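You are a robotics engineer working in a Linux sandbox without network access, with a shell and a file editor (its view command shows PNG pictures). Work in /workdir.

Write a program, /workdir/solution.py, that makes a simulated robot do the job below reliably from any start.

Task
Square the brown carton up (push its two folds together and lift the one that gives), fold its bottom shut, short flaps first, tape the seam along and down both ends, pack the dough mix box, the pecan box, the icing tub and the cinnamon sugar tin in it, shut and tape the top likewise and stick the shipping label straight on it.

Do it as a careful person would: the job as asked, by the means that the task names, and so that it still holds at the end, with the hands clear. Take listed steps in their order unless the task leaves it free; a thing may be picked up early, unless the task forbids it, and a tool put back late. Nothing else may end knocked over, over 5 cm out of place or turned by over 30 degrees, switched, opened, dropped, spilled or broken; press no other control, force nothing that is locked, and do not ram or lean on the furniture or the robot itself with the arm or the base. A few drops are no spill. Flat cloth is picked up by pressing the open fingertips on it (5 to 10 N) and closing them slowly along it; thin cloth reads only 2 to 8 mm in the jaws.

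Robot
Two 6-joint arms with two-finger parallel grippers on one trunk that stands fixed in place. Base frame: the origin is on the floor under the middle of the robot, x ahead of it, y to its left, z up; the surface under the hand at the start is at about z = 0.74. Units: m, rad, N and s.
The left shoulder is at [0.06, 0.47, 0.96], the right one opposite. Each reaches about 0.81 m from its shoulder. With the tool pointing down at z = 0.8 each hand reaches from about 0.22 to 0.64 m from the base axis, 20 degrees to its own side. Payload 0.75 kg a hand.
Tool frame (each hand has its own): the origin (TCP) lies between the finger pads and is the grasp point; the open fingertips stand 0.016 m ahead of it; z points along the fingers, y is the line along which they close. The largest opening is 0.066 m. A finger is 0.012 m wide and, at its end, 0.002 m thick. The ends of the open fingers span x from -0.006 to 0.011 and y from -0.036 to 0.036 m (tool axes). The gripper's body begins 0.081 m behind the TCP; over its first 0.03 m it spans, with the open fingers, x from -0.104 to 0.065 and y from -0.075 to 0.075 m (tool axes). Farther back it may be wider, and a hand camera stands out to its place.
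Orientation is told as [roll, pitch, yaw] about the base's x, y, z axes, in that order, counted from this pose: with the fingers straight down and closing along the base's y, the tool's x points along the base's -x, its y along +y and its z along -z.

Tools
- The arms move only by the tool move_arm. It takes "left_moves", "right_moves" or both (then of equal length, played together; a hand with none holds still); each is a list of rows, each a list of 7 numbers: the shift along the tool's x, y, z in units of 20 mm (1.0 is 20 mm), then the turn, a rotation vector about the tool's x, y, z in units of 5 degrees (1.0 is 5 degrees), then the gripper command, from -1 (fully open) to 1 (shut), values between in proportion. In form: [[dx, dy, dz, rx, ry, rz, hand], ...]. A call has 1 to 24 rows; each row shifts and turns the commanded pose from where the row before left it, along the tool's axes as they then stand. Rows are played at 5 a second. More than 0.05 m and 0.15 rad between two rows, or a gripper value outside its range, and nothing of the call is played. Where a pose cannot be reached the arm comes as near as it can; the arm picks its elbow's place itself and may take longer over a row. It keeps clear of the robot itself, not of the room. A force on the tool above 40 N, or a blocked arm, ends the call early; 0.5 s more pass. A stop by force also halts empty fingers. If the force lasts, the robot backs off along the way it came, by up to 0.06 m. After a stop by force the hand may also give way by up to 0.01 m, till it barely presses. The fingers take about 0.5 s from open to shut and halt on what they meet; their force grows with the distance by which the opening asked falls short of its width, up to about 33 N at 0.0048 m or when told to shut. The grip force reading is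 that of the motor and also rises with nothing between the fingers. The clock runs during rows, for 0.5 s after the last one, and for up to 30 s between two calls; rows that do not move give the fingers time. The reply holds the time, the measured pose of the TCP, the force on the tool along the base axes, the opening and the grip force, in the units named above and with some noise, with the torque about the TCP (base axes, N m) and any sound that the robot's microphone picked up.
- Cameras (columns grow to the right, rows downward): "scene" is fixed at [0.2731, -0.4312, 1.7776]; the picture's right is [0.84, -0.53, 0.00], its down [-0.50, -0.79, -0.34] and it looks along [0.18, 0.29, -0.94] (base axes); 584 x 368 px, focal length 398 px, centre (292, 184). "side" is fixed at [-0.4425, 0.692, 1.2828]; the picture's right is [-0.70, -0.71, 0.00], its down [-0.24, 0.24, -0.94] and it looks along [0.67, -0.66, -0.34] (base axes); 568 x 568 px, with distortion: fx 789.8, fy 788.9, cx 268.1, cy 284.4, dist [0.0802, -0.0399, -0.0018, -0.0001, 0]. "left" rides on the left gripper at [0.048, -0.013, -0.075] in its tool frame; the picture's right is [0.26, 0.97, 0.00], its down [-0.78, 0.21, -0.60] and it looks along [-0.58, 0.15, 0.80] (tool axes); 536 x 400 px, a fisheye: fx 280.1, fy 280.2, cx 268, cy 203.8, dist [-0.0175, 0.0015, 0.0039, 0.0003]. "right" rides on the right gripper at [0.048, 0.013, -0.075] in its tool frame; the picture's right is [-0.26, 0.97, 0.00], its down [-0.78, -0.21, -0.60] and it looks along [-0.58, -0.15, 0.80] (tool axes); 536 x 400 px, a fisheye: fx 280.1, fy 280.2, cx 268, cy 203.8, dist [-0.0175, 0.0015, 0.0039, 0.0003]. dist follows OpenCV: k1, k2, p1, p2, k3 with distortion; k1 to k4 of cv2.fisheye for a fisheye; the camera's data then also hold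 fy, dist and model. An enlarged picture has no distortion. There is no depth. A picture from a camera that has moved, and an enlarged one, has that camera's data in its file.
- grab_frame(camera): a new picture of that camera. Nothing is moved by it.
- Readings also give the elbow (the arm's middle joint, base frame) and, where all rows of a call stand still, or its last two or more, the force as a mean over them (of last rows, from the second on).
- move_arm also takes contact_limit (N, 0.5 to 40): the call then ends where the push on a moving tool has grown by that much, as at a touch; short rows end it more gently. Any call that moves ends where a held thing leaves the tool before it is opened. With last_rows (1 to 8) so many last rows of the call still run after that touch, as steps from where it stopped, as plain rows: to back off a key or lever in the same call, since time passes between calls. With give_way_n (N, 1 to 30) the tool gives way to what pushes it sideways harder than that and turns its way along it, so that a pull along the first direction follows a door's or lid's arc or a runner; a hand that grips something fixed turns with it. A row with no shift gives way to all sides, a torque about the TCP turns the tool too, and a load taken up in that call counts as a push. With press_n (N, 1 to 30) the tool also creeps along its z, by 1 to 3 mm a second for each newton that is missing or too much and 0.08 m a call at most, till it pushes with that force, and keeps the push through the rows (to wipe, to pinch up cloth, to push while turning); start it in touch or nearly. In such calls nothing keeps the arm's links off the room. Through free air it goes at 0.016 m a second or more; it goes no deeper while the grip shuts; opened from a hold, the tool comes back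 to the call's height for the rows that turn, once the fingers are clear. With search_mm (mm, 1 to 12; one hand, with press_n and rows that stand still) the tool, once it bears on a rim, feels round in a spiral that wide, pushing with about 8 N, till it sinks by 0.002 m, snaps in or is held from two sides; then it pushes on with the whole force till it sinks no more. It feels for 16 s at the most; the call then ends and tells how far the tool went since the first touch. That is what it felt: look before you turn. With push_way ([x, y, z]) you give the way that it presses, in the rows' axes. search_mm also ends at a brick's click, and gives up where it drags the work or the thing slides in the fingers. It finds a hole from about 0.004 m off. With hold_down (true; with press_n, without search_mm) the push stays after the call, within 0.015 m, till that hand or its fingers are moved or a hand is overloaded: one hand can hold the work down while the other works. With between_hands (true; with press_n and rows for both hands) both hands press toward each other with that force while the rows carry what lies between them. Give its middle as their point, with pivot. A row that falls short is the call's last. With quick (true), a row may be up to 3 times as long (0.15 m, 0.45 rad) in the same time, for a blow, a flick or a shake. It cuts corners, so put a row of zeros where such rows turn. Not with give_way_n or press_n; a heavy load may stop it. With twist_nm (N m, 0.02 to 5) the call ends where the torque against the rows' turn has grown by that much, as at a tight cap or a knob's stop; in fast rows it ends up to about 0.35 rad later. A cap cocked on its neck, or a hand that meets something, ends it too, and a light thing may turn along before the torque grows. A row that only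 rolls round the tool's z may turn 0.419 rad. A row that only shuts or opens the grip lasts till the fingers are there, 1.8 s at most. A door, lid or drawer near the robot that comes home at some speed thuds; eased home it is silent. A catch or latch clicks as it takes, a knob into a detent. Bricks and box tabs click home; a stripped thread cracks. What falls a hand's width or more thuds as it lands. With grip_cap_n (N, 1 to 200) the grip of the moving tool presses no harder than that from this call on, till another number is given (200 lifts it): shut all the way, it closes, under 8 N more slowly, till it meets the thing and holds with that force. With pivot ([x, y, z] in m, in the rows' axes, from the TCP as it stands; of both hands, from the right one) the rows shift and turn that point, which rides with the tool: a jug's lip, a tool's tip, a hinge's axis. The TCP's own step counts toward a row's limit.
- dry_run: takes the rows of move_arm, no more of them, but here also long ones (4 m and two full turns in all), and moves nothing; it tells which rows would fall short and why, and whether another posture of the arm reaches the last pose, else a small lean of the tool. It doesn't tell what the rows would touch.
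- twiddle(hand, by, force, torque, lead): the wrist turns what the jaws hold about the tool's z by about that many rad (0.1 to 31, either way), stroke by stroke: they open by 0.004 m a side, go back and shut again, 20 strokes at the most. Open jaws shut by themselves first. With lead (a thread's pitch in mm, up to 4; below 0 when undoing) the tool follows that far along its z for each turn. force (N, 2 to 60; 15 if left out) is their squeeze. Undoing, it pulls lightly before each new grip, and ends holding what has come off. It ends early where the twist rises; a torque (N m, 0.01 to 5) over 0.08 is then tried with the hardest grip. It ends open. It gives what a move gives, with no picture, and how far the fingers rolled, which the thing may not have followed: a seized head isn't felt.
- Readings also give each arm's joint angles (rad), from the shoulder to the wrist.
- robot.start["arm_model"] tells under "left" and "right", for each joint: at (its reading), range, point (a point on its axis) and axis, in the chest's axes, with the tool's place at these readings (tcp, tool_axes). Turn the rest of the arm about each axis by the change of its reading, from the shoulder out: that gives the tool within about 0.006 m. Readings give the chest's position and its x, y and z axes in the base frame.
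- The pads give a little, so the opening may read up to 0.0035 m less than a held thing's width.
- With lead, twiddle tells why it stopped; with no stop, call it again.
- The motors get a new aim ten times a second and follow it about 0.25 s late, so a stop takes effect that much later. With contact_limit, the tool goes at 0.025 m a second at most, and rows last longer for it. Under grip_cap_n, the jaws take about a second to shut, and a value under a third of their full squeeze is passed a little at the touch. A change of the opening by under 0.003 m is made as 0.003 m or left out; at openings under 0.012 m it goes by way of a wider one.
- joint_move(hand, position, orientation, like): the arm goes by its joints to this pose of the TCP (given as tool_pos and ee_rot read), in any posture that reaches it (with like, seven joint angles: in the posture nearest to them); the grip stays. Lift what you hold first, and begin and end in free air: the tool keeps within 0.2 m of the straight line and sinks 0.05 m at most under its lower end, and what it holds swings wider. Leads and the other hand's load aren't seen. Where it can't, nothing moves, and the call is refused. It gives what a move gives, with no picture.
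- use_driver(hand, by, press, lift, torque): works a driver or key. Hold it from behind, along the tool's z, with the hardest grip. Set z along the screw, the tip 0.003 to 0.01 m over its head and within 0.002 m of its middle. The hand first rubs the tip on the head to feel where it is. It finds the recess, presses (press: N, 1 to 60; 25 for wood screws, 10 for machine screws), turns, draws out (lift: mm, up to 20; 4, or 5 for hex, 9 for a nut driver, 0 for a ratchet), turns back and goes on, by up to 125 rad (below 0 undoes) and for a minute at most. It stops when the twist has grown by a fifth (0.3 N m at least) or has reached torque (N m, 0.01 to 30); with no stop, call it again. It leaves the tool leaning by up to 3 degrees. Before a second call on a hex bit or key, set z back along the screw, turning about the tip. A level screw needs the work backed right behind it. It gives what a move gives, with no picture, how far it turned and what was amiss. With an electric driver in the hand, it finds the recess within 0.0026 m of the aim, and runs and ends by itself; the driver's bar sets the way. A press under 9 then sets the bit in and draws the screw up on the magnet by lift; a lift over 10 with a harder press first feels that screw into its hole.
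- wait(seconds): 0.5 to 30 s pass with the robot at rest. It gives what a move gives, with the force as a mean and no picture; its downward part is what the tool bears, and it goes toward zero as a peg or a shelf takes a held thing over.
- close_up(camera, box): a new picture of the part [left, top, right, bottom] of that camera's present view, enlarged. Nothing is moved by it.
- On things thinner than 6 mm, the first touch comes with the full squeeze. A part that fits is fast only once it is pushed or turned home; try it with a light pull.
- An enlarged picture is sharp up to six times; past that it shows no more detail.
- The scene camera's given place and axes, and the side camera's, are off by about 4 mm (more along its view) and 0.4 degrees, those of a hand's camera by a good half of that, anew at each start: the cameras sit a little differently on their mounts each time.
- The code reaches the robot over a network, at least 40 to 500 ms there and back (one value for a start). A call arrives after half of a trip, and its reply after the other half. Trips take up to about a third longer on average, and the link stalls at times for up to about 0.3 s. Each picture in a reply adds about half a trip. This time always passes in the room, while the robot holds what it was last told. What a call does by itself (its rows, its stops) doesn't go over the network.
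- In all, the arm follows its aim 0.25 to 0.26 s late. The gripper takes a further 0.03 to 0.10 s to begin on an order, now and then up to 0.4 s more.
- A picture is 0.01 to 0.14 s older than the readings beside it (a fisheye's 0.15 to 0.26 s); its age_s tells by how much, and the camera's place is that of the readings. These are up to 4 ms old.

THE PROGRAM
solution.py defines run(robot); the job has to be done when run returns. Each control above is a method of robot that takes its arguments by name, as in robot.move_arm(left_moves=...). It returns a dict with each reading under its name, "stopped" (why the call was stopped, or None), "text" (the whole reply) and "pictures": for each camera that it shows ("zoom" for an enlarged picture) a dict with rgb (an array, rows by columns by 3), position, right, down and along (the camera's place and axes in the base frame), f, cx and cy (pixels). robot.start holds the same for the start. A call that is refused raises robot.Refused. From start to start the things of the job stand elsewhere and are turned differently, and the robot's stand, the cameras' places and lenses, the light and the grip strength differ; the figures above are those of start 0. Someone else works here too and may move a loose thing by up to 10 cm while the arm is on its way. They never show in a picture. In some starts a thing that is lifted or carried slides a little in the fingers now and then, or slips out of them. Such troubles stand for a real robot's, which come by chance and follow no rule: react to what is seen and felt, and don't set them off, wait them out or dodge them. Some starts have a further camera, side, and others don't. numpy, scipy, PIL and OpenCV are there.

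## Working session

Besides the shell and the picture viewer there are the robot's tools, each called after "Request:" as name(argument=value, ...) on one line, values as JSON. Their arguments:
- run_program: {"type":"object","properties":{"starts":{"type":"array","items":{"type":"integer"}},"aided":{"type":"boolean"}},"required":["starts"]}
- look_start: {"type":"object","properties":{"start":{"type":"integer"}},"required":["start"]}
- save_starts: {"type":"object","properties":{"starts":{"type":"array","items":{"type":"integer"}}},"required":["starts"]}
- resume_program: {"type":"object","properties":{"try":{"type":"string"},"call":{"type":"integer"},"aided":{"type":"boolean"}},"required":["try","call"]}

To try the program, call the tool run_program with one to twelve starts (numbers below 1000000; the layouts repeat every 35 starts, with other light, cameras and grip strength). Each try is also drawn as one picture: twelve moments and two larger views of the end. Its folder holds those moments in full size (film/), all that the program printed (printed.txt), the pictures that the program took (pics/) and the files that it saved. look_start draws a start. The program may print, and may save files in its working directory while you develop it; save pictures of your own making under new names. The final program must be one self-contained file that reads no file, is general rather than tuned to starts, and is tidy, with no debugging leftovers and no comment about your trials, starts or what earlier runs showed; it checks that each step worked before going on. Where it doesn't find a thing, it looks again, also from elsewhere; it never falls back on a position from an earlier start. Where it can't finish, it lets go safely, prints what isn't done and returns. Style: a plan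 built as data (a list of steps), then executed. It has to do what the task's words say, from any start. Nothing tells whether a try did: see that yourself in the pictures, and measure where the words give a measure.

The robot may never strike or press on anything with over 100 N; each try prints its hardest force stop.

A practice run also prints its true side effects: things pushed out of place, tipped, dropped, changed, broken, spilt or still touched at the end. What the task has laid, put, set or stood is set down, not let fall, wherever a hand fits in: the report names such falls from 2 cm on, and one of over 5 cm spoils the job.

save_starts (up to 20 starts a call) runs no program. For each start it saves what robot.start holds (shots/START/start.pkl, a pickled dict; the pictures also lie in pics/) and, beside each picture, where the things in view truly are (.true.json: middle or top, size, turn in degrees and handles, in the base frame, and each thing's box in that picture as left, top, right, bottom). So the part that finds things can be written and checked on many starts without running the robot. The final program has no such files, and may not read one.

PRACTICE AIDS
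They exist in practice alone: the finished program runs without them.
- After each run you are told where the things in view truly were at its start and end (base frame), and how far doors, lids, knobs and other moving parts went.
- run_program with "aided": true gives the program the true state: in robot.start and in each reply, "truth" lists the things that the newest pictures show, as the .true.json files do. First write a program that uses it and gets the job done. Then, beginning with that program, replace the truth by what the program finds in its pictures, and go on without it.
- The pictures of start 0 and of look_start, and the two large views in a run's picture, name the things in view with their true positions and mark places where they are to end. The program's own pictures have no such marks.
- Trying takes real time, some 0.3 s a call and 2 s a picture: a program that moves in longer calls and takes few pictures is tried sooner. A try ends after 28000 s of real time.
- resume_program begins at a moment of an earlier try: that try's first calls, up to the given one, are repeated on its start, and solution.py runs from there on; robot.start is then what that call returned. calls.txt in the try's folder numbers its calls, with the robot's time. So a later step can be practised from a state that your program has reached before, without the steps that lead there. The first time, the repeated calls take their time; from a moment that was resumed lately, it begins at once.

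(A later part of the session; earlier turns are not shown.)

```bash
cd /workdir && wc -l src/*.py | grep -v z_try && cat tmp/b.sh && cat tmp/ed.py && cat tmp/f.sh
```

```text
   180 src/a_geom.py
   192 src/b_arms.py
   176 src/c_room.py
    97 src/d_carton.py
   153 src/dev.py
   121 src/e1_lens.py
   124 src/e2_fit.py
   198 src/e3_eyes.py
   843 src/f_steps.py
    19 src/g_plan.py
  2108 total
#!/bin/bash
# b.sh FIRST LAST [RUN] ['statements']  builds solution.py: plan steps FIRST..LAST, from RUN's checkpoint
cd /workdir
python3 - "$@" <<'P'
import os,sys,base64,glob,zlib,pickletools
first,last=int(sys.argv[1]),int(sys.argv[2]); run=sys.argv[3] if len(sys.argv)>3 else ''; extra=sys.argv[4] if len(sys.argv)>4 else 'pass'; st=None
if run:
    d=glob.glob('runs/%s*'%run)[0]; b=open(d+'/state_%02d.pk'%first,'rb').read(); st=base64.b64encode(b).decode()
    print('resume',d,'call',next(a for op,a,_ in pickletools.genops(zlib.decompress(b)) if op.name.startswith('BININT')))
open('src/z_try.py','w').write('def run(robot):\n    J=begin(robot,%r)\n    %s\n    steps(%d,%d)\n    %s\n'%(st,os.environ.get('PRE','pass'),first,last,extra))
P
cat src/[a-d]_*.py src/e*.py src/f*.py src/dev.py src/g_*.py src/z_try.py > solution.py; python3 -m py_compile solution.py
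def sub(p,*pairs):
    p='/workdir/src/'+p; s=open(p).read()
    for a,b in zip(pairs[::2],pairs[1::2]):
        assert a in s,(p,a)
        s=s.replace(a,b)
    open(p,'w').write(s)
def between(p,a,b,new):
    p='/workdir/src/'+p; s=open(p).read(); i=s.index(a); j=s.index(b,i) if b else len(s)
    open(p,'w').write(s[:i]+new+s[j:])
#!/bin/bash
# f.sh RUN : mishaps with the stage they fell in
cd /workdir; for d in runs/$1_*; do echo "#### $d"; awk '/^== /{s=$0} /UNF|GAVE|MOVED/{if(s!=p)print s; p=s; print}' $d/log.txt | sed 's/  */ /g; s/\[ /[/g' | cut -c1-${W:-170} | head -${N:-12}; grep -A14 Traceback $d/printed.txt | tail -4; done
```

```bash
cd /workdir && sed -n 1,520p src/f_steps.py
```

```text
# The angle opened, the left hand's lean, the part of the carton's shift that is done, the push and the right hand's press.
UNFOLDING = np.array([(14, 24, 0, 22, -1), (24, 34, 0.2, 17, -1), (36, 45, 0.6, 13, -1), (48, 55, 0.9, 10, -1),
                      (60, 55, 1, 8, 2), (75, 55, 1, 5, 6), (90, 55, 1, 5, 13), (104, 55, 1, 5, 20)])
ATTEMPTS = 4
ACROSS = 0, -0.025, 0.025, -0.048, 0.048, -0.09, 0.09
TURNS = 0, 8, -8, 16, -16, 24
GAPING, FACING = 9, 46
GUN_WEIGHT, GUN_DROOP, GUN_ASIDE = 4, 4, 0.007
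PADS = vec(0.004, 0, 0.009)
GUN_GRIP, GUN_ROLLER, GUN_SLANT = vec(-0.040, -0.017, -0.002), vec(0.142, -0.051, 0), 60
LABEL_GRIP, LABEL_ACROSS = vec(-0.069, 0, 0.077), -0.041
LAYING = dict(ignore=('flaps',), touch=('carton',), gap=0.005)
GUN_BALLS = np.array([(11, 8, 0, 29), (62, 8, 0, 29), (36, 34, 0, 29), (36, -18, 0, 29), (100, -28, 0, 26),
                      (136, -43, 0, 24), (-90, -17, 0, 17), (-138, -17, 0, 17)]) / 1000


def unfolding(angle):
    return [np.interp(angle, UNFOLDING[:, 0], column) for column in UNFOLDING.T[1:]]


def shifted(sleeve, shifts, angle):
    """Where the carton is at an angle, if it is shifted to the right once while it is low and once while it is high."""
    return sleeve.moved(unfolding(angle)[1] * shifts[0] + np.interp(angle, (55, 95), (0, shifts[1])))


def outer_tip(hand):
    """The fingertip of an open hand that is the farther from the other hand, in the tool's frame."""
    return TIP + vec(0, hand.side * 0.033, 0)


def tip(hand):
    return hand.p + hand.R @ outer_tip(hand)


def pad(hand, sleeve, point, lean, force=0, down=0, yaw=0):
    """The pose in which an open hand's outer fingertip is at a point beside the lying carton, and pushes toward it."""
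    R = turn(UP, yaw) @ frame(leaning(hand.side * sleeve.u, lean), y=sleeve.u)
    return holding(point, R, OPEN, -hand.side * force * sleeve.u - down * UP, outer_tip(hand))


def gun_grasp(slant):
    """The tool's axes in the tape gun's, for fingers that slant toward the roller."""
    return frame(vec(np.sin(slant * DEG), 0, -np.cos(slant * DEG)), x=vec(1, 0, 0))


def label_grasp(skew, side, pitch):
    """The tool's axes in a level frame whose x runs along the label, away from its held end."""
    return turn(vec(0, 1, 0), pitch) @ frame(heading(skew), y=side * UP)


class Job:
    """The steps of the job."""

    def __init__(self, robot):
        self.arms = Mover(robot)
        self.left, self.right = self.arms.hands
        self.eyes = Eyes(self.arms)
        self.room, self.park = self.arms.room, self.eyes.park
        self.attempt, self.place, self.floor, self.across = 0, None, {}, 0
        self.box, self.expected, self.seen, self.holding_shut = None, [], False, False
        self.grasps, self.gun_way = {}, None

    def carry_out(self, steps):
        """Do the steps of one stage; after a mishap, draw back and begin the stage anew. Returns the last mishap, if all fails."""
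        for self.attempt in range(ATTEMPTS):
            try:
                if self.attempt:
                    self.withdraw()
                for action, *arguments in steps:
                    action(self, *arguments)
                return None
            except (Unfinished, self.arms.robot.Refused) as error:
                mishap = error
                failed(error)
        return mishap

    def free_hands(self):
        return [self.right] if self.holding_shut else self.arms.hands

    def withdraw(self):
        """Stop pushing, let go of the carton, and draw the hands back and up, except one that keeps the flaps shut."""
        arms, self.seen = self.arms, False
        arms.play({hand: [Pose(hand.p, hand.R, hand.goal.grip)] * 2 for hand in self.free_hands()})
        for hand in self.free_hands():
            if hand.weight and hand.width < 0.012:
                hand.carry()
            if hand.p[2] > 1.08:
                continue
            if not len(hand.load) and hand.goal.grip > jaw(0.02):
                arms.grip(hand, jaw(hand.width + 0.018), grip_cap_n=200)
            ends = [hand.goal.but(0.09 * unit(UP - back * hand.R[:, 2])) for back in ((0, 1) if hand.weight else (1, 3, 0))]
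            arms.go(hand, max(ends, key=lambda end: min(0.1, hand.chain.nearest(end.p, end.R, hand.q)[1])), step=0.01)

    def move(self, *arguments, **options):
        self.seen = False
        stopped = self.arms.move(*arguments, **options)
        if stopped:
            raise Unfinished('a move was stopped: ' + stopped)

    def go(self, hand, way, **options):
        self.move(**{hand.name: way}, **options)

    def model(self, box, angles=()):
        """Put the carton into the room, with what is known of its flaps."""
        if angles:
            box.angles.update(angles)
        self.box, self.room['carton'], self.room['flaps'] = box, box.walls(), box.flaps()
        return box

    def look(self, *hands):
        """See how the carton lies or stands, unless nothing has been done since the last look."""
        if not self.seen:
            self.model(self.eyes.carton(hands or self.free_hands(), self.box, *self.expected))
            self.seen, self.expected = True, []
        return self.box

    def approach(self, plan):
        """Take up the first poses of the planned ways; plan anew till a look from there finds the carton unmoved."""
        for last in (False, False, True):
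            self.look()
            ways = plan()
            note('approach', *ways)
            self.arms.enter(*ways)
            if last or self.eyes.carton((), self.box).near(self.box):
                return ways
            self.seen = False

    def survey(self):
        self.eyes.survey()
        foot, facing = self.eyes.places[FLAT.name]
        self.box = Sleeve(foot + 0.085 * heading(facing + 90), facing, 2)
        self.place = max(0.39, self.box.c[0] - 0.08), -0.175

    def on_fold(self, sleeve, across, angle, lean=20, force=0, down=0):
        """The right hand's pose at the fold that rises: its tip in the crease, or under it if the carton gaped already."""
        under = 0.018 * (sleeve.angle > GAPING)
        along, up = folds(angle)[2] + under * vec(min(0.36, 1 / np.tan(angle * DEG)), -1)
        return pad(self.right, sleeve, sleeve.at(along, up + 0.004 + self.floor[self.right], across), lean, force, down)

    def backstop(self, across, sleeve, shifts, first, yaw):
        """The left hand's way: down beside the left fold, and along with it while it leans away from the rising wall."""
        def pose(sleeve, angle, up=0, force=0):
            lean = max(first, unfolding(angle)[0] * (angle > GAPING))
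            inward, rise = 0.066 * heading(lean)[:2] * (np.cos(yaw * DEG), 1)
            held_off = max(0, inward - (rise - 0.002) / np.tan(angle * DEG) + 0.004 / np.sin(angle * DEG)) * (angle > GAPING)
            return pad(self.left, sleeve, sleeve.at(0.12 + held_off, up + self.floor[self.left], across), lean, force, 0, yaw)

        now, u = max(2, sleeve.angle), self.box.u
        return ([pose(self.box, now, up).but(out * u) for out, up in ((0.012, 0.09), (0.012, 0.01), (0.008, 0))]
                + [pose(self.box, now, force=4), pose(sleeve, now, -0.001, 4), pose(sleeve, now, -0.001, unfolding(now)[2])]
                + [pose(shifted(sleeve, shifts, g), g, np.interp(g, (14, 24, 48, 60), (0, 0.0035, 0.0035, 0.006)), force)
                   for g, _, _, force, _ in UNFOLDING if g > now])

    def lifter(self, across, sleeve, shifts, first):
        """The right hand's way: down beside the right fold, and up along its arc."""
        def pose(sleeve, force=0):
            return self.on_fold(sleeve, across, now, first if now <= GAPING else 20, force)

        now = sleeve.angle if sleeve.angle > GAPING else (1, 1.7, 0.4)[self.attempt % 3]
        return ([pose(self.box).but(up * UP - out * self.box.u) for out, up in ((0.012, 0.08), (0.012, 0.004), (0.009, 0))]
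                + [pose(self.box, 4), pose(sleeve, 4), pose(sleeve, unfolding(now)[2])]
                + [self.on_fold(shifted(sleeve, shifts, g), across, g, first if g < 20 else 20, force, down)
                   for g, _, _, force, down in UNFOLDING if g > now])

    def placings(self):
        """Where the flat carton may be slid and turned to before it is opened, and where its folds are pushed, with their costs."""
        found = []
        for (cost, across, early, turned), pivot in itertools.product(choices(ACROSS, (0, 0.015, 0.03), TURNS), (-0.085, -0.29, 0.12)):
            sleeve = self.box.moved(early + 0.12 * abs(turned) * DEG, turned, pivot)
            tips = sleeve.at(0.12, 0, across), sleeve.at(-0.29, 0, across)
            give = max(hand.give(point, UNFOLDING[0, 3] * sleeve.u) for hand, point in zip(self.arms.hands, tips))
            if (turned or pivot == -0.085) and min(point[0] for point in tips) > self.eyes.edge + 0.02 and (
                    not turned or self.clearance(sleeve.walls()) > 0.005):
                found.append((cost + 4 * early + 0.5 * (abs(across) > 0.05) + 40 * max(0, give - MOST_GIVE), across, sleeve))
        return found

    def plan_unfolding(self):
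        """The best ways for both hands, with the carton shifted clear of the feeder as it opens."""
        arms, found, rules = self.arms, [], dict(ignore=('carton', 'table'), gap=0.01)
        feeder = np.concatenate([block.corners() for block in self.room[FEEDER.name]])
        plans = itertools.product(self.placings(), choices((0, 0.03, 0.06, 0.09), (0, 0.04)))
        for cost, across, sleeve, middle, more in sorted(((a[0] + b[0] + 4 * b[1], *a[1:], *b[1:]) for a, b in plans), key=lambda plan: plan[0]):
            if found and max(entry[0] for entry in found) > 3.7 - cost:
                break
            needed = max([0, sleeve.c[1] + 0.08] + [0.13 + p[2] - p @ sleeve.u for p in feeder - sleeve.c if abs(p @ sleeve.v) < 0.15])
            shared = across, sleeve, (middle, max(0, needed - middle) + more)
            rights = arms.ways(self.right, self.lifter, [(c, *shared, lean) for c, lean in choices((20, 12, 5))], **rules)
            options = [(c, *shared, *own) for c, *own in choices((24, 16, 34, 8, 45, 55), (0, 15, 30, 45))]
            lefts = rights and arms.ways(self.left, self.backstop, options, **rules)
            if lefts:
                found.append((lefts[0].merit + rights[0].merit - cost, lefts[0], rights[0]))
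        if not found:
            raise Unfinished('there is no room for the hands at the folds')
        return max(found, key=lambda entry: entry[0])[1:]

    def unfold(self):
        """Push the two outer folds together, and lift the one that gives till the carton is past square."""
        arms, left, right = self.arms, self.left, self.right
        self.floor = {left: 0, right: 0}
        ways = self.approach(self.plan_unfolding)
        flat = self.box.angle <= GAPING
        self.move(*(way.poses[1] for way in ways), step=0.015)
        arms.settle(left, right)
        for hand in arms.hands[:1 + flat]:
            if arms.feel(hand, -UP, 0.024) is None or tip(hand)[2] > TABLE + 0.008:
                raise Unfinished('the table is not felt beside the carton')
            self.floor[hand] = tip(hand)[2] - TABLE
        paths = self.backstop(*ways[0].option), self.lifter(*ways[1].option)
        self.move(*(path[2] for path in paths), step=0.005)
        arms.settle(right, within=0.001)
        self.move(*(path[3:6] for path in paths), step=0.003)
        self.across, self.box = ways[0].option[:2]
        span = np.linalg.norm(tip(left) - tip(right))
        see('pushed', 'scene', self.box.middle(), 0.3)
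        for k in range(6, len(paths[0])):
            self.move(*(path[k] for path in paths), step=0.004 if k < 9 else 0.006, spin=1.5)
            if k in (7, 10): see('k%d %.4f' % (k, np.linalg.norm(tip(left) - tip(right)) - span), None)
            if flat and k == 7 and np.linalg.norm(tip(left) - tip(right)) > span - 0.004:
                self.move(*([path[6], path[5], path[4]] for path in paths), step=0.005)
                raise Unfinished('the fold does not give')
        self.box = self.box.moved((self.on_fold(self.box, self.across, UNFOLDING[-1, 0]).p - right.p) @ self.box.u)
        self.room['carton'] = Sleeve(self.box.c, self.box.facing, UNFOLDING[-1, 0]).walls()

    def overbend(self):
        """Bend the opened carton further and hold it there, so that it springs back to square."""
        left, right, u = self.left, self.right, self.box.u

        def pose(angle, down=0, force=0):
            return self.on_fold(self.box, self.across, angle, force=force, down=down)

        self.go(right, pose(UNFOLDING[-1, 0], 28, 2), step=0.004)
        self.go(left, left.goal.but(0.04 * u + 0.1 * UP, push=NO_PUSH), step=0.012)
        self.park(left)
        self.go(right, [pose(angle, down, 2) for angle, down in ((112, 20), (120, 14), (128, 10), (135, 10))], step=0.005)
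        self.arms.wait(10 + 5 * min(self.attempt, 2))
        see('held', None)
        self.go(right, [pose(angle, 4) for angle in (125, 112, 100)] + [pose(90)], step=0.008)
        self.go(right, [pose(90).but(0.025 * UP - 0.01 * u), pose(90).but(0.07 * UP - 0.02 * u)], step=0.008)
        if not 84 < self.look().angle < 100:
            raise Unfinished('the carton is not square')

    def stand_up(self, facing):
        """Take the lying carton by its uppermost near flap, and stand it on its far end with a given heading."""
        arms, hand = self.arms, self.right
        if isinstance(self.look(), Carton):
            return
        goal = Carton((*self.place, TABLE + WALL + self.box.beyond), facing)

        def path(skew, side, aside, first, last):
            def pose(point, pitch, swung, grip):
                R = turn(UP, swung) @ turn(u, pitch) @ frame(turn(UP, skew) @ v, y=-side * UP)
                return holding(point, R, grip)

            sleeve = self.box
            u, v, (along, up) = sleeve.u, sleeve.v, folds(sleeve.angle)[2:].mean(0)
            edge, end = sleeve.at(along + aside, up + 0.004, -0.098), goal.at(aside, HALF_WIDE, FLAP / 2)
            poses = [pose(edge - 0.06 * v + 0.09 * UP, first, 0, OPEN), pose(edge - 0.055 * v + 0.02 * UP, first, 0, OPEN),
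                     pose(edge, first, 0, OPEN), pose(edge + 0.004 * v + 0.02 * UP, first, 0, SHUT)]
            for part, back, height, tilt, pitch, swung in ((0.15, 0, 0.235, 0.3, 42, 0), (0.3, 0, 0.26, 0.6, 60, 0),
                                                           (0.45, 0, 0.265, 0.8, 80, 0.1), (0.8, 0.07, 0.235, 1, last + 6, 0.7)):
                point = vec(*(edge + (end - edge) * part)[:2], TABLE + height + tilt * sleeve.beyond) - back * goal.v
                poses.append(pose(point, pitch, swung * (facing - sleeve.facing), SHUT))
            foot = vec(*goal.at(aside, -HALF_WIDE)[:2], TABLE)
            poses += [pose(foot + turn(goal.u, -tilt) @ (end - foot) + up * UP, last + 0.3 * tilt, facing - sleeve.facing, SHUT)
                      for tilt, up in ((20, 0.012), (14, 0.002), (7, 0.002), (0, 0.008))]
            clear = poses[-1].but(0.048 * UP, grip=OPEN)
            return poses + [clear, clear.but(0.03 * UP - 0.05 * goal.v)]

        options = choices((15, 25, 5, -10, 35), (1, -1), (-0.01, -0.04, 0.03), (25, 35), (91, 87, 83, 79))
        way, = self.approach(lambda: [arms.choose(hand, path, options, ignore=('carton',))])
        self.expected = [goal]
        self.park(self.left)
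        arms.settle(hand, within=0.003)
        self.go(hand, way.poses[1:3], step=0.015)
        self.go(hand, way.poses[3], step=0.005)
        arms.grip(hand, SHUT)
        see('pinch', None)
        self.go(hand, way.poses[4:-2], step=0.012, spin=4)
        see('carried')
        log('   felt', arms.feel(hand, -UP, 0.025))
        see('down', None)
        arms.grip(hand, OPEN)
        self.go(hand, way.poses[-2:], step=0.015)
        self.look_for(goal)

    def look_for(self, goal):
        """Check that the carton has been stood up or laid down as meant."""
        self.expected = [self.box]
        self.model(goal)
        if type(self.look()) is not type(goal):
            raise Unfinished('the carton has not turned over')

    def clamping(self, track, squeeze, options):
        """Ways for two fingertips that take the carton by its end walls, and lead it through places and axes."""
        def fingertip(end):
            def path(lean, away, roll):
                toward = turn(UP, away) @ vec(0, end, 0)
                R = frame(leaning(toward, lean), x=-UP) @ turn(UP, -end * roll)

                def pose(middle, axes, out, push=0):
                    u = end * axes[:, 1]
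                    return holding(middle + (HALF_LONG + out) * u, axes @ R, SHUT, -push * u)

                return ([pose(*track[0], 0.05).but(0.04 * UP), pose(*track[0], 0.025), pose(*track[0], 0)]
                        + [pose(*stop, 0, squeeze) for stop in track]
                        + [pose(*track[-1], 0.02), pose(*track[-1], 0.05).but(0.04 * UP)])
            return path

        return [self.arms.choose(hand, fingertip(hand.side), options, ignore=('carton', 'flaps')) for hand in self.arms.hands]

    def clamp(self, plan, goal):
        ways = self.approach(plan)
        self.expected = [goal()]
        self.move(*(way.poses[1] for way in ways))
        self.arms.settle(*self.arms.hands)
        self.move(*(way.poses[2:4] for way in ways), step=0.008)
        see('touch', None)
        self.move(*(way.poses[3:-2] for way in ways), step=0.006, spin=3)
        see('led', None)
        self.move(*(way.poses[-2:] for way in ways), step=0.008)
        self.look_for(goal())

    def sliding(self, box, goal):
        track = [(box.c + (goal.c - box.c) * t - 0.025 * UP, turn(UP, box.facing + (goal.facing - box.facing) * t))
                 for t in np.linspace(0, 1, 5)]
        return self.clamping(track, 5, choices((40, 32, 50), (0, -20, 20, -40), (0, 180)))

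    def tipping(self, box):
        lever = vec(-HALF_WIDE - 0.048, 0, WALL + FLAP - 0.03)

        def stop(angle):
            R = turn(vec(0, 1, 0), angle)
            ahead = max(0, ((R - turn(vec(0, 1, 0), 50)) @ lever)[0])
            middle = box.at(0, -0.048 + ahead, TABLE - box.c[2] + (R @ lever)[2] + 0.003 * (angle > 0))
            return middle, box.R @ turn(vec(0, 1, 0), min(angle, 48))

        return self.clamping([stop(angle) for angle in np.linspace(0, 90, 10)], 12,
                             [(0.01 * abs(away), 97, away, roll) for away in (0, -10, 10) for roll in range(-180, 180, 15)])

    def clearance(self, blocks):
        """How far some blocks keep from the feeder and the gun."""
        corners = np.concatenate([block.corners() for block in blocks])
        points = ((corners[:, None] + corners) / 2).reshape(-1, 3)
        return min(block.distance(points).min() for thing in (FEEDER, GUN) for block in self.room[thing.name])

    def swivel(self):
        """Slide and turn the carton to where both hands reach its ends with level fingers."""
        goals = [Carton(vec(*self.place, self.look().c[2]) + (0.01, aside, 0), 6, self.box.angles.values()) for aside in (0, -0.025, -0.05)]
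        goal = max(goals, key=lambda goal: min(0.025, self.clearance(goal.walls() + goal.tipped().walls())))
        log('   goal', goal.c, self.clearance(goal.walls() + goal.tipped().walls()))
        self.clamp(lambda: self.sliding(self.box, goal), lambda: goal)

    def tip_over(self):
        """Lay the carton on its far wall, with its open top toward the robot."""
        if isinstance(self.look(), Carton):
            self.clamp(lambda: self.tipping(self.box), lambda: self.box.tipped())

    def fold_short(self):
        """Fold both short flaps in, and wedge the right hand's fingers between their edges to keep them down."""
        arms, left, right, angles = self.arms, self.left, self.right, np.linspace(0, 97, 9)

        def two_tips(lean):
            box = self.box
            R = frame(leaning(box.u, lean), x=box.u)
            ready = holding(box.on(LEFT, min(0, box.angles[LEFT]), 0.066, 0.03), R, OPEN)
            poses = [holding(box.on(LEFT, a, 0.066), R, OPEN) for a in angles]
            return [ready.but(0.03 * UP + 0.01 * box.u), ready] + poses + [poses[-1].but(0.09 * box.u + 0.05 * UP)]

        def one_pad(lean, tilt):
            box = self.box
            R = frame(turn(box.u, -tilt) @ leaning(-box.u, lean), x=-box.v)
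            pad = TIP + vec(0, 0.033 * np.sign(-box.u @ R[:, 1]), 0)
            ready = holding(box.on(RIGHT, min(0, box.angles[RIGHT]), 0.07, 0.02), R, OPEN, offset=pad)
            poses = [holding(box.on(RIGHT, a, 0.07), R, OPEN, offset=pad) for a in angles]
            wedge = holding(box.at(0, -0.005, -0.024), R, OPEN)
            return [ready.but(0.045 * UP), ready] + poses + [wedge.but(0.012 * UP), wedge, wedge.but(-0.14 * R[:, 2])]

        def plan():
            rules = dict(ignore=('flaps',), touch=('carton',))
            return (arms.choose(right, one_pad, choices((8, 14), (12, 18, 6, 24)), **rules),
                    arms.choose(left, two_tips, choices((58, 52, 65, 72)), **rules))

        wedger, pusher = self.approach(plan)
        self.move(pusher.poses[1], wedger.poses[1], step=0.015)
        arms.settle(left, right, within=0.003)
        self.move(pusher.poses[2:11], wedger.poses[2:11], step=0.01)
        see('shorts')
        self.go(right, wedger.poses[11:13], step=0.005)
        self.go(left, pusher.poses[11], step=0.015)
        see('wedged')
        self.model(self.box, {LEFT: 95, RIGHT: 95})

    def fold_long(self):
        """Fold both long flaps over the short ones, and keep them shut with the left hand's two fingertips."""
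        arms, left, right = self.arms, self.left, self.right
        box = self.model(self.look(left), {LEFT: 95, RIGHT: 95})
        u, v = box.u, box.v

        def pinch(lean, side):
            def pose(angle, back, grip):
                hinge, along, _ = box.flap(FAR, angle)
                z = -along * np.cos(lean * DEG) - u * np.sin(lean * DEG)
                return holding(hinge + 0.038 * along + 0.072 * u - back * z, frame(z, x=-side * u), grip)

            now = box.angles[FAR]
            return ([pose(now, 0.09, jaw(0.05)), pose(now, 0, jaw(0.05))]
                    + [pose(a, 0, SHUT) for a in (*np.linspace(now, 64, 5)[1:], 52, 40)] + [pose(40, 0.09, jaw(0.03))])

        def finger(lean, away):
            def pose(angle, along=0.07, off=0.003):
                return holding(box.on(NEAR, angle, 0.062, off) + along * u, R, SHUT)

            toward, now = heading(box.facing + away), min(0, box.angles[NEAR])
            R = frame(leaning(toward, lean), x=toward)
            return ([pose(now, off=0.03).but(0.05 * UP), pose(now, off=0.03)] + [pose(a) for a in (now, 15, 30, 45, 60, 75, 88)]
                    + [pose(88, -0.04), pose(90, -0.04, 0.08)])

        rules = dict(ignore=('flaps',), touch=('carton',), gap=0.01)
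        bender = arms.choose(left, pinch, choices((52, 58, 46, 64, 70), (1, -1)), **rules)
        closer = arms.choose(right, finger, choices((35, 28, 45), (210, 230, 190)), **rules)
        note('S3', bender, closer)
        arms.enter(bender)
        arms.settle(left, within=0.003)
        self.go(left, bender.poses[1], step=0.015)
        arms.grip(left, SHUT)
        see('pinch')
        self.go(left, bender.poses[2:6], spin=4)
        see('bent')
        arms.grip(right, SHUT)
        self.go(right, right.goal.but(-0.14 * right.goal.R[:, 2]), step=0.012)
        self.model(box, {FAR: 60})
        arms.enter(closer)
        self.go(right, closer.poses[1], step=0.015)
        self.move([bender.poses[k].but(push=-force * v) for k, force in zip((5, 5, 5, 5, 6, 7, 7), (0, 3, 4, 3, 1.5, 0, 0))],
                  closer.poses[2:9], step=0.01, spin=4)
        see('near')
        self.go(right, closer.poses[9], step=0.015)
        self.go(right, closer.poses[9].but(-0.006 * UP, push=-12 * UP), step=0.005)
        arms.grip(left, jaw(0.03))
        self.go(left, bender.poses[8], step=0.015)
        self.model(box, {NEAR: 90, FAR: 35})
        see('released')
        self.hold_shut(0.035)
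        self.go(right, [closer.poses[9], closer.poses[10]], step=0.015)
        self.holding_shut = True
        see('held')

    def hold_shut(self, aside):
        """Press both long flaps down with the left hand's two fingertips, coming from the side of one that stands up."""
        box, left = self.box, self.left

        def straddle(lean, along):
            R = frame(leaning(box.u, lean), x=box.u)
            return [holding(box.at(along, part * aside, up), R, OPEN)
                    for part, up in ((1, 0.095), (0.9, 0.055), (0.35, 0.038), (0, 0.02), (0, 0.002))]

        way = self.arms.choose(left, straddle, choices((50, 56, 44), (0.045, 0.06)), ignore=('flaps',), touch=('carton',), gap=0.01)
        self.arms.enter(way)
        self.go(left, way.poses[1:], step=0.01)
        self.go(left, way.poses[-1].but(-0.008 * UP, push=-14 * UP), step=0.005)
        self.model(box, dict.fromkeys(SIDES, 90))

    def splay(self):
        """Bend both long flaps outward: the right hand pinches the near one, and the left pushes the far one against it."""
        arms, left, right, angles = self.arms, self.left, self.right, (-12, -24, -36, -46, -54, -40, -25)

        def one_tip(lean, away, side):
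            def pose(angle, off=-0.004, force=0):
                return holding(box.on(FAR, angle, 0.064, off) + 0.04 * box.u, R, SHUT, force * box.flap(FAR, angle)[2])

            box = self.box
            toward = heading(box.facing + 90 + away)
            R = frame(leaning(toward, lean), x=side * toward)
            return ([pose(0, -0.035).but(0.06 * UP), pose(0, -0.035), pose(0, -0.012)]
                    + [pose(a, force=min(7, -0.3 * a) * (k < 5)) for k, a in enumerate(angles)] + [pose(-10).but(0.07 * UP)])

        def pinch(side, lean):
            def pose(angle, back, grip):
                hinge, along, _ = box.flap(NEAR, angle)
                z = -along * np.cos(lean * DEG) + box.u * np.sin(lean * DEG)
                return holding(hinge + 0.045 * along + 0.04 * box.u - back * z, frame(z, x=side * box.u), grip)

            box, now = self.box, self.box.angles[NEAR]
            return ([pose(now, 0.09, jaw(0.05)), pose(now, 0.05, jaw(0.05)), pose(now, 0, jaw(0.05))]
                    + [pose(min(a, now), 0, SHUT) for a in angles] + [pose(-25, 0.09, jaw(0.03))])

        def plan():
            rules = dict(touch=('carton', 'flaps'), gap=0.01)
            return arms.pair(arms.ways(left, one_tip, choices((45, 52, 60), (0, 15, 30), (1, -1)), **rules),
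                             arms.ways(right, pinch, choices((1, -1), (10, 20, 0, 30)), **rules))

        ways = self.approach(plan)
        self.move(*(way.poses[1:3] for way in ways), step=0.012)
        arms.grip(right, SHUT)
        see('in')
        self.move(*(way.poses[3:8] for way in ways), step=0.006, spin=3)
        see('wide')
        self.move(*(way.poses[8:10] for way in ways), step=0.01)
        arms.grip(right, jaw(0.03))
        self.move(*(way.poses[10] for way in ways), step=0.015)
        self.model(self.box, {FAR: -25, NEAR: -25})
        box = self.look()
        if max(box.angles[FAR], box.angles[NEAR]) > -12:
            raise Unfinished('the long flaps do not stay spread')

    def reach_for(self, hand, thing, plan):
        """Hover over a thing and look again, till it is still where it was seen last. Returns the way down to it."""
        way, moved = plan(*self.eyes.places[thing.name]), np.inf
        for _ in range(5):
            self.arms.enter(way)
            if moved < 0.012:
                self.arms.settle(hand, within=0.003)
                return way
            before = self.eyes.places[thing.name][0]
            foot, facing = self.eyes.again(thing, hand)
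            way, moved = plan(foot, facing), np.linalg.norm(foot - before)
            if moved > 0.004: log('   MOVED', thing.name, foot - before)
        raise Unfinished('the %s does not stay in its place' % thing.name)
```

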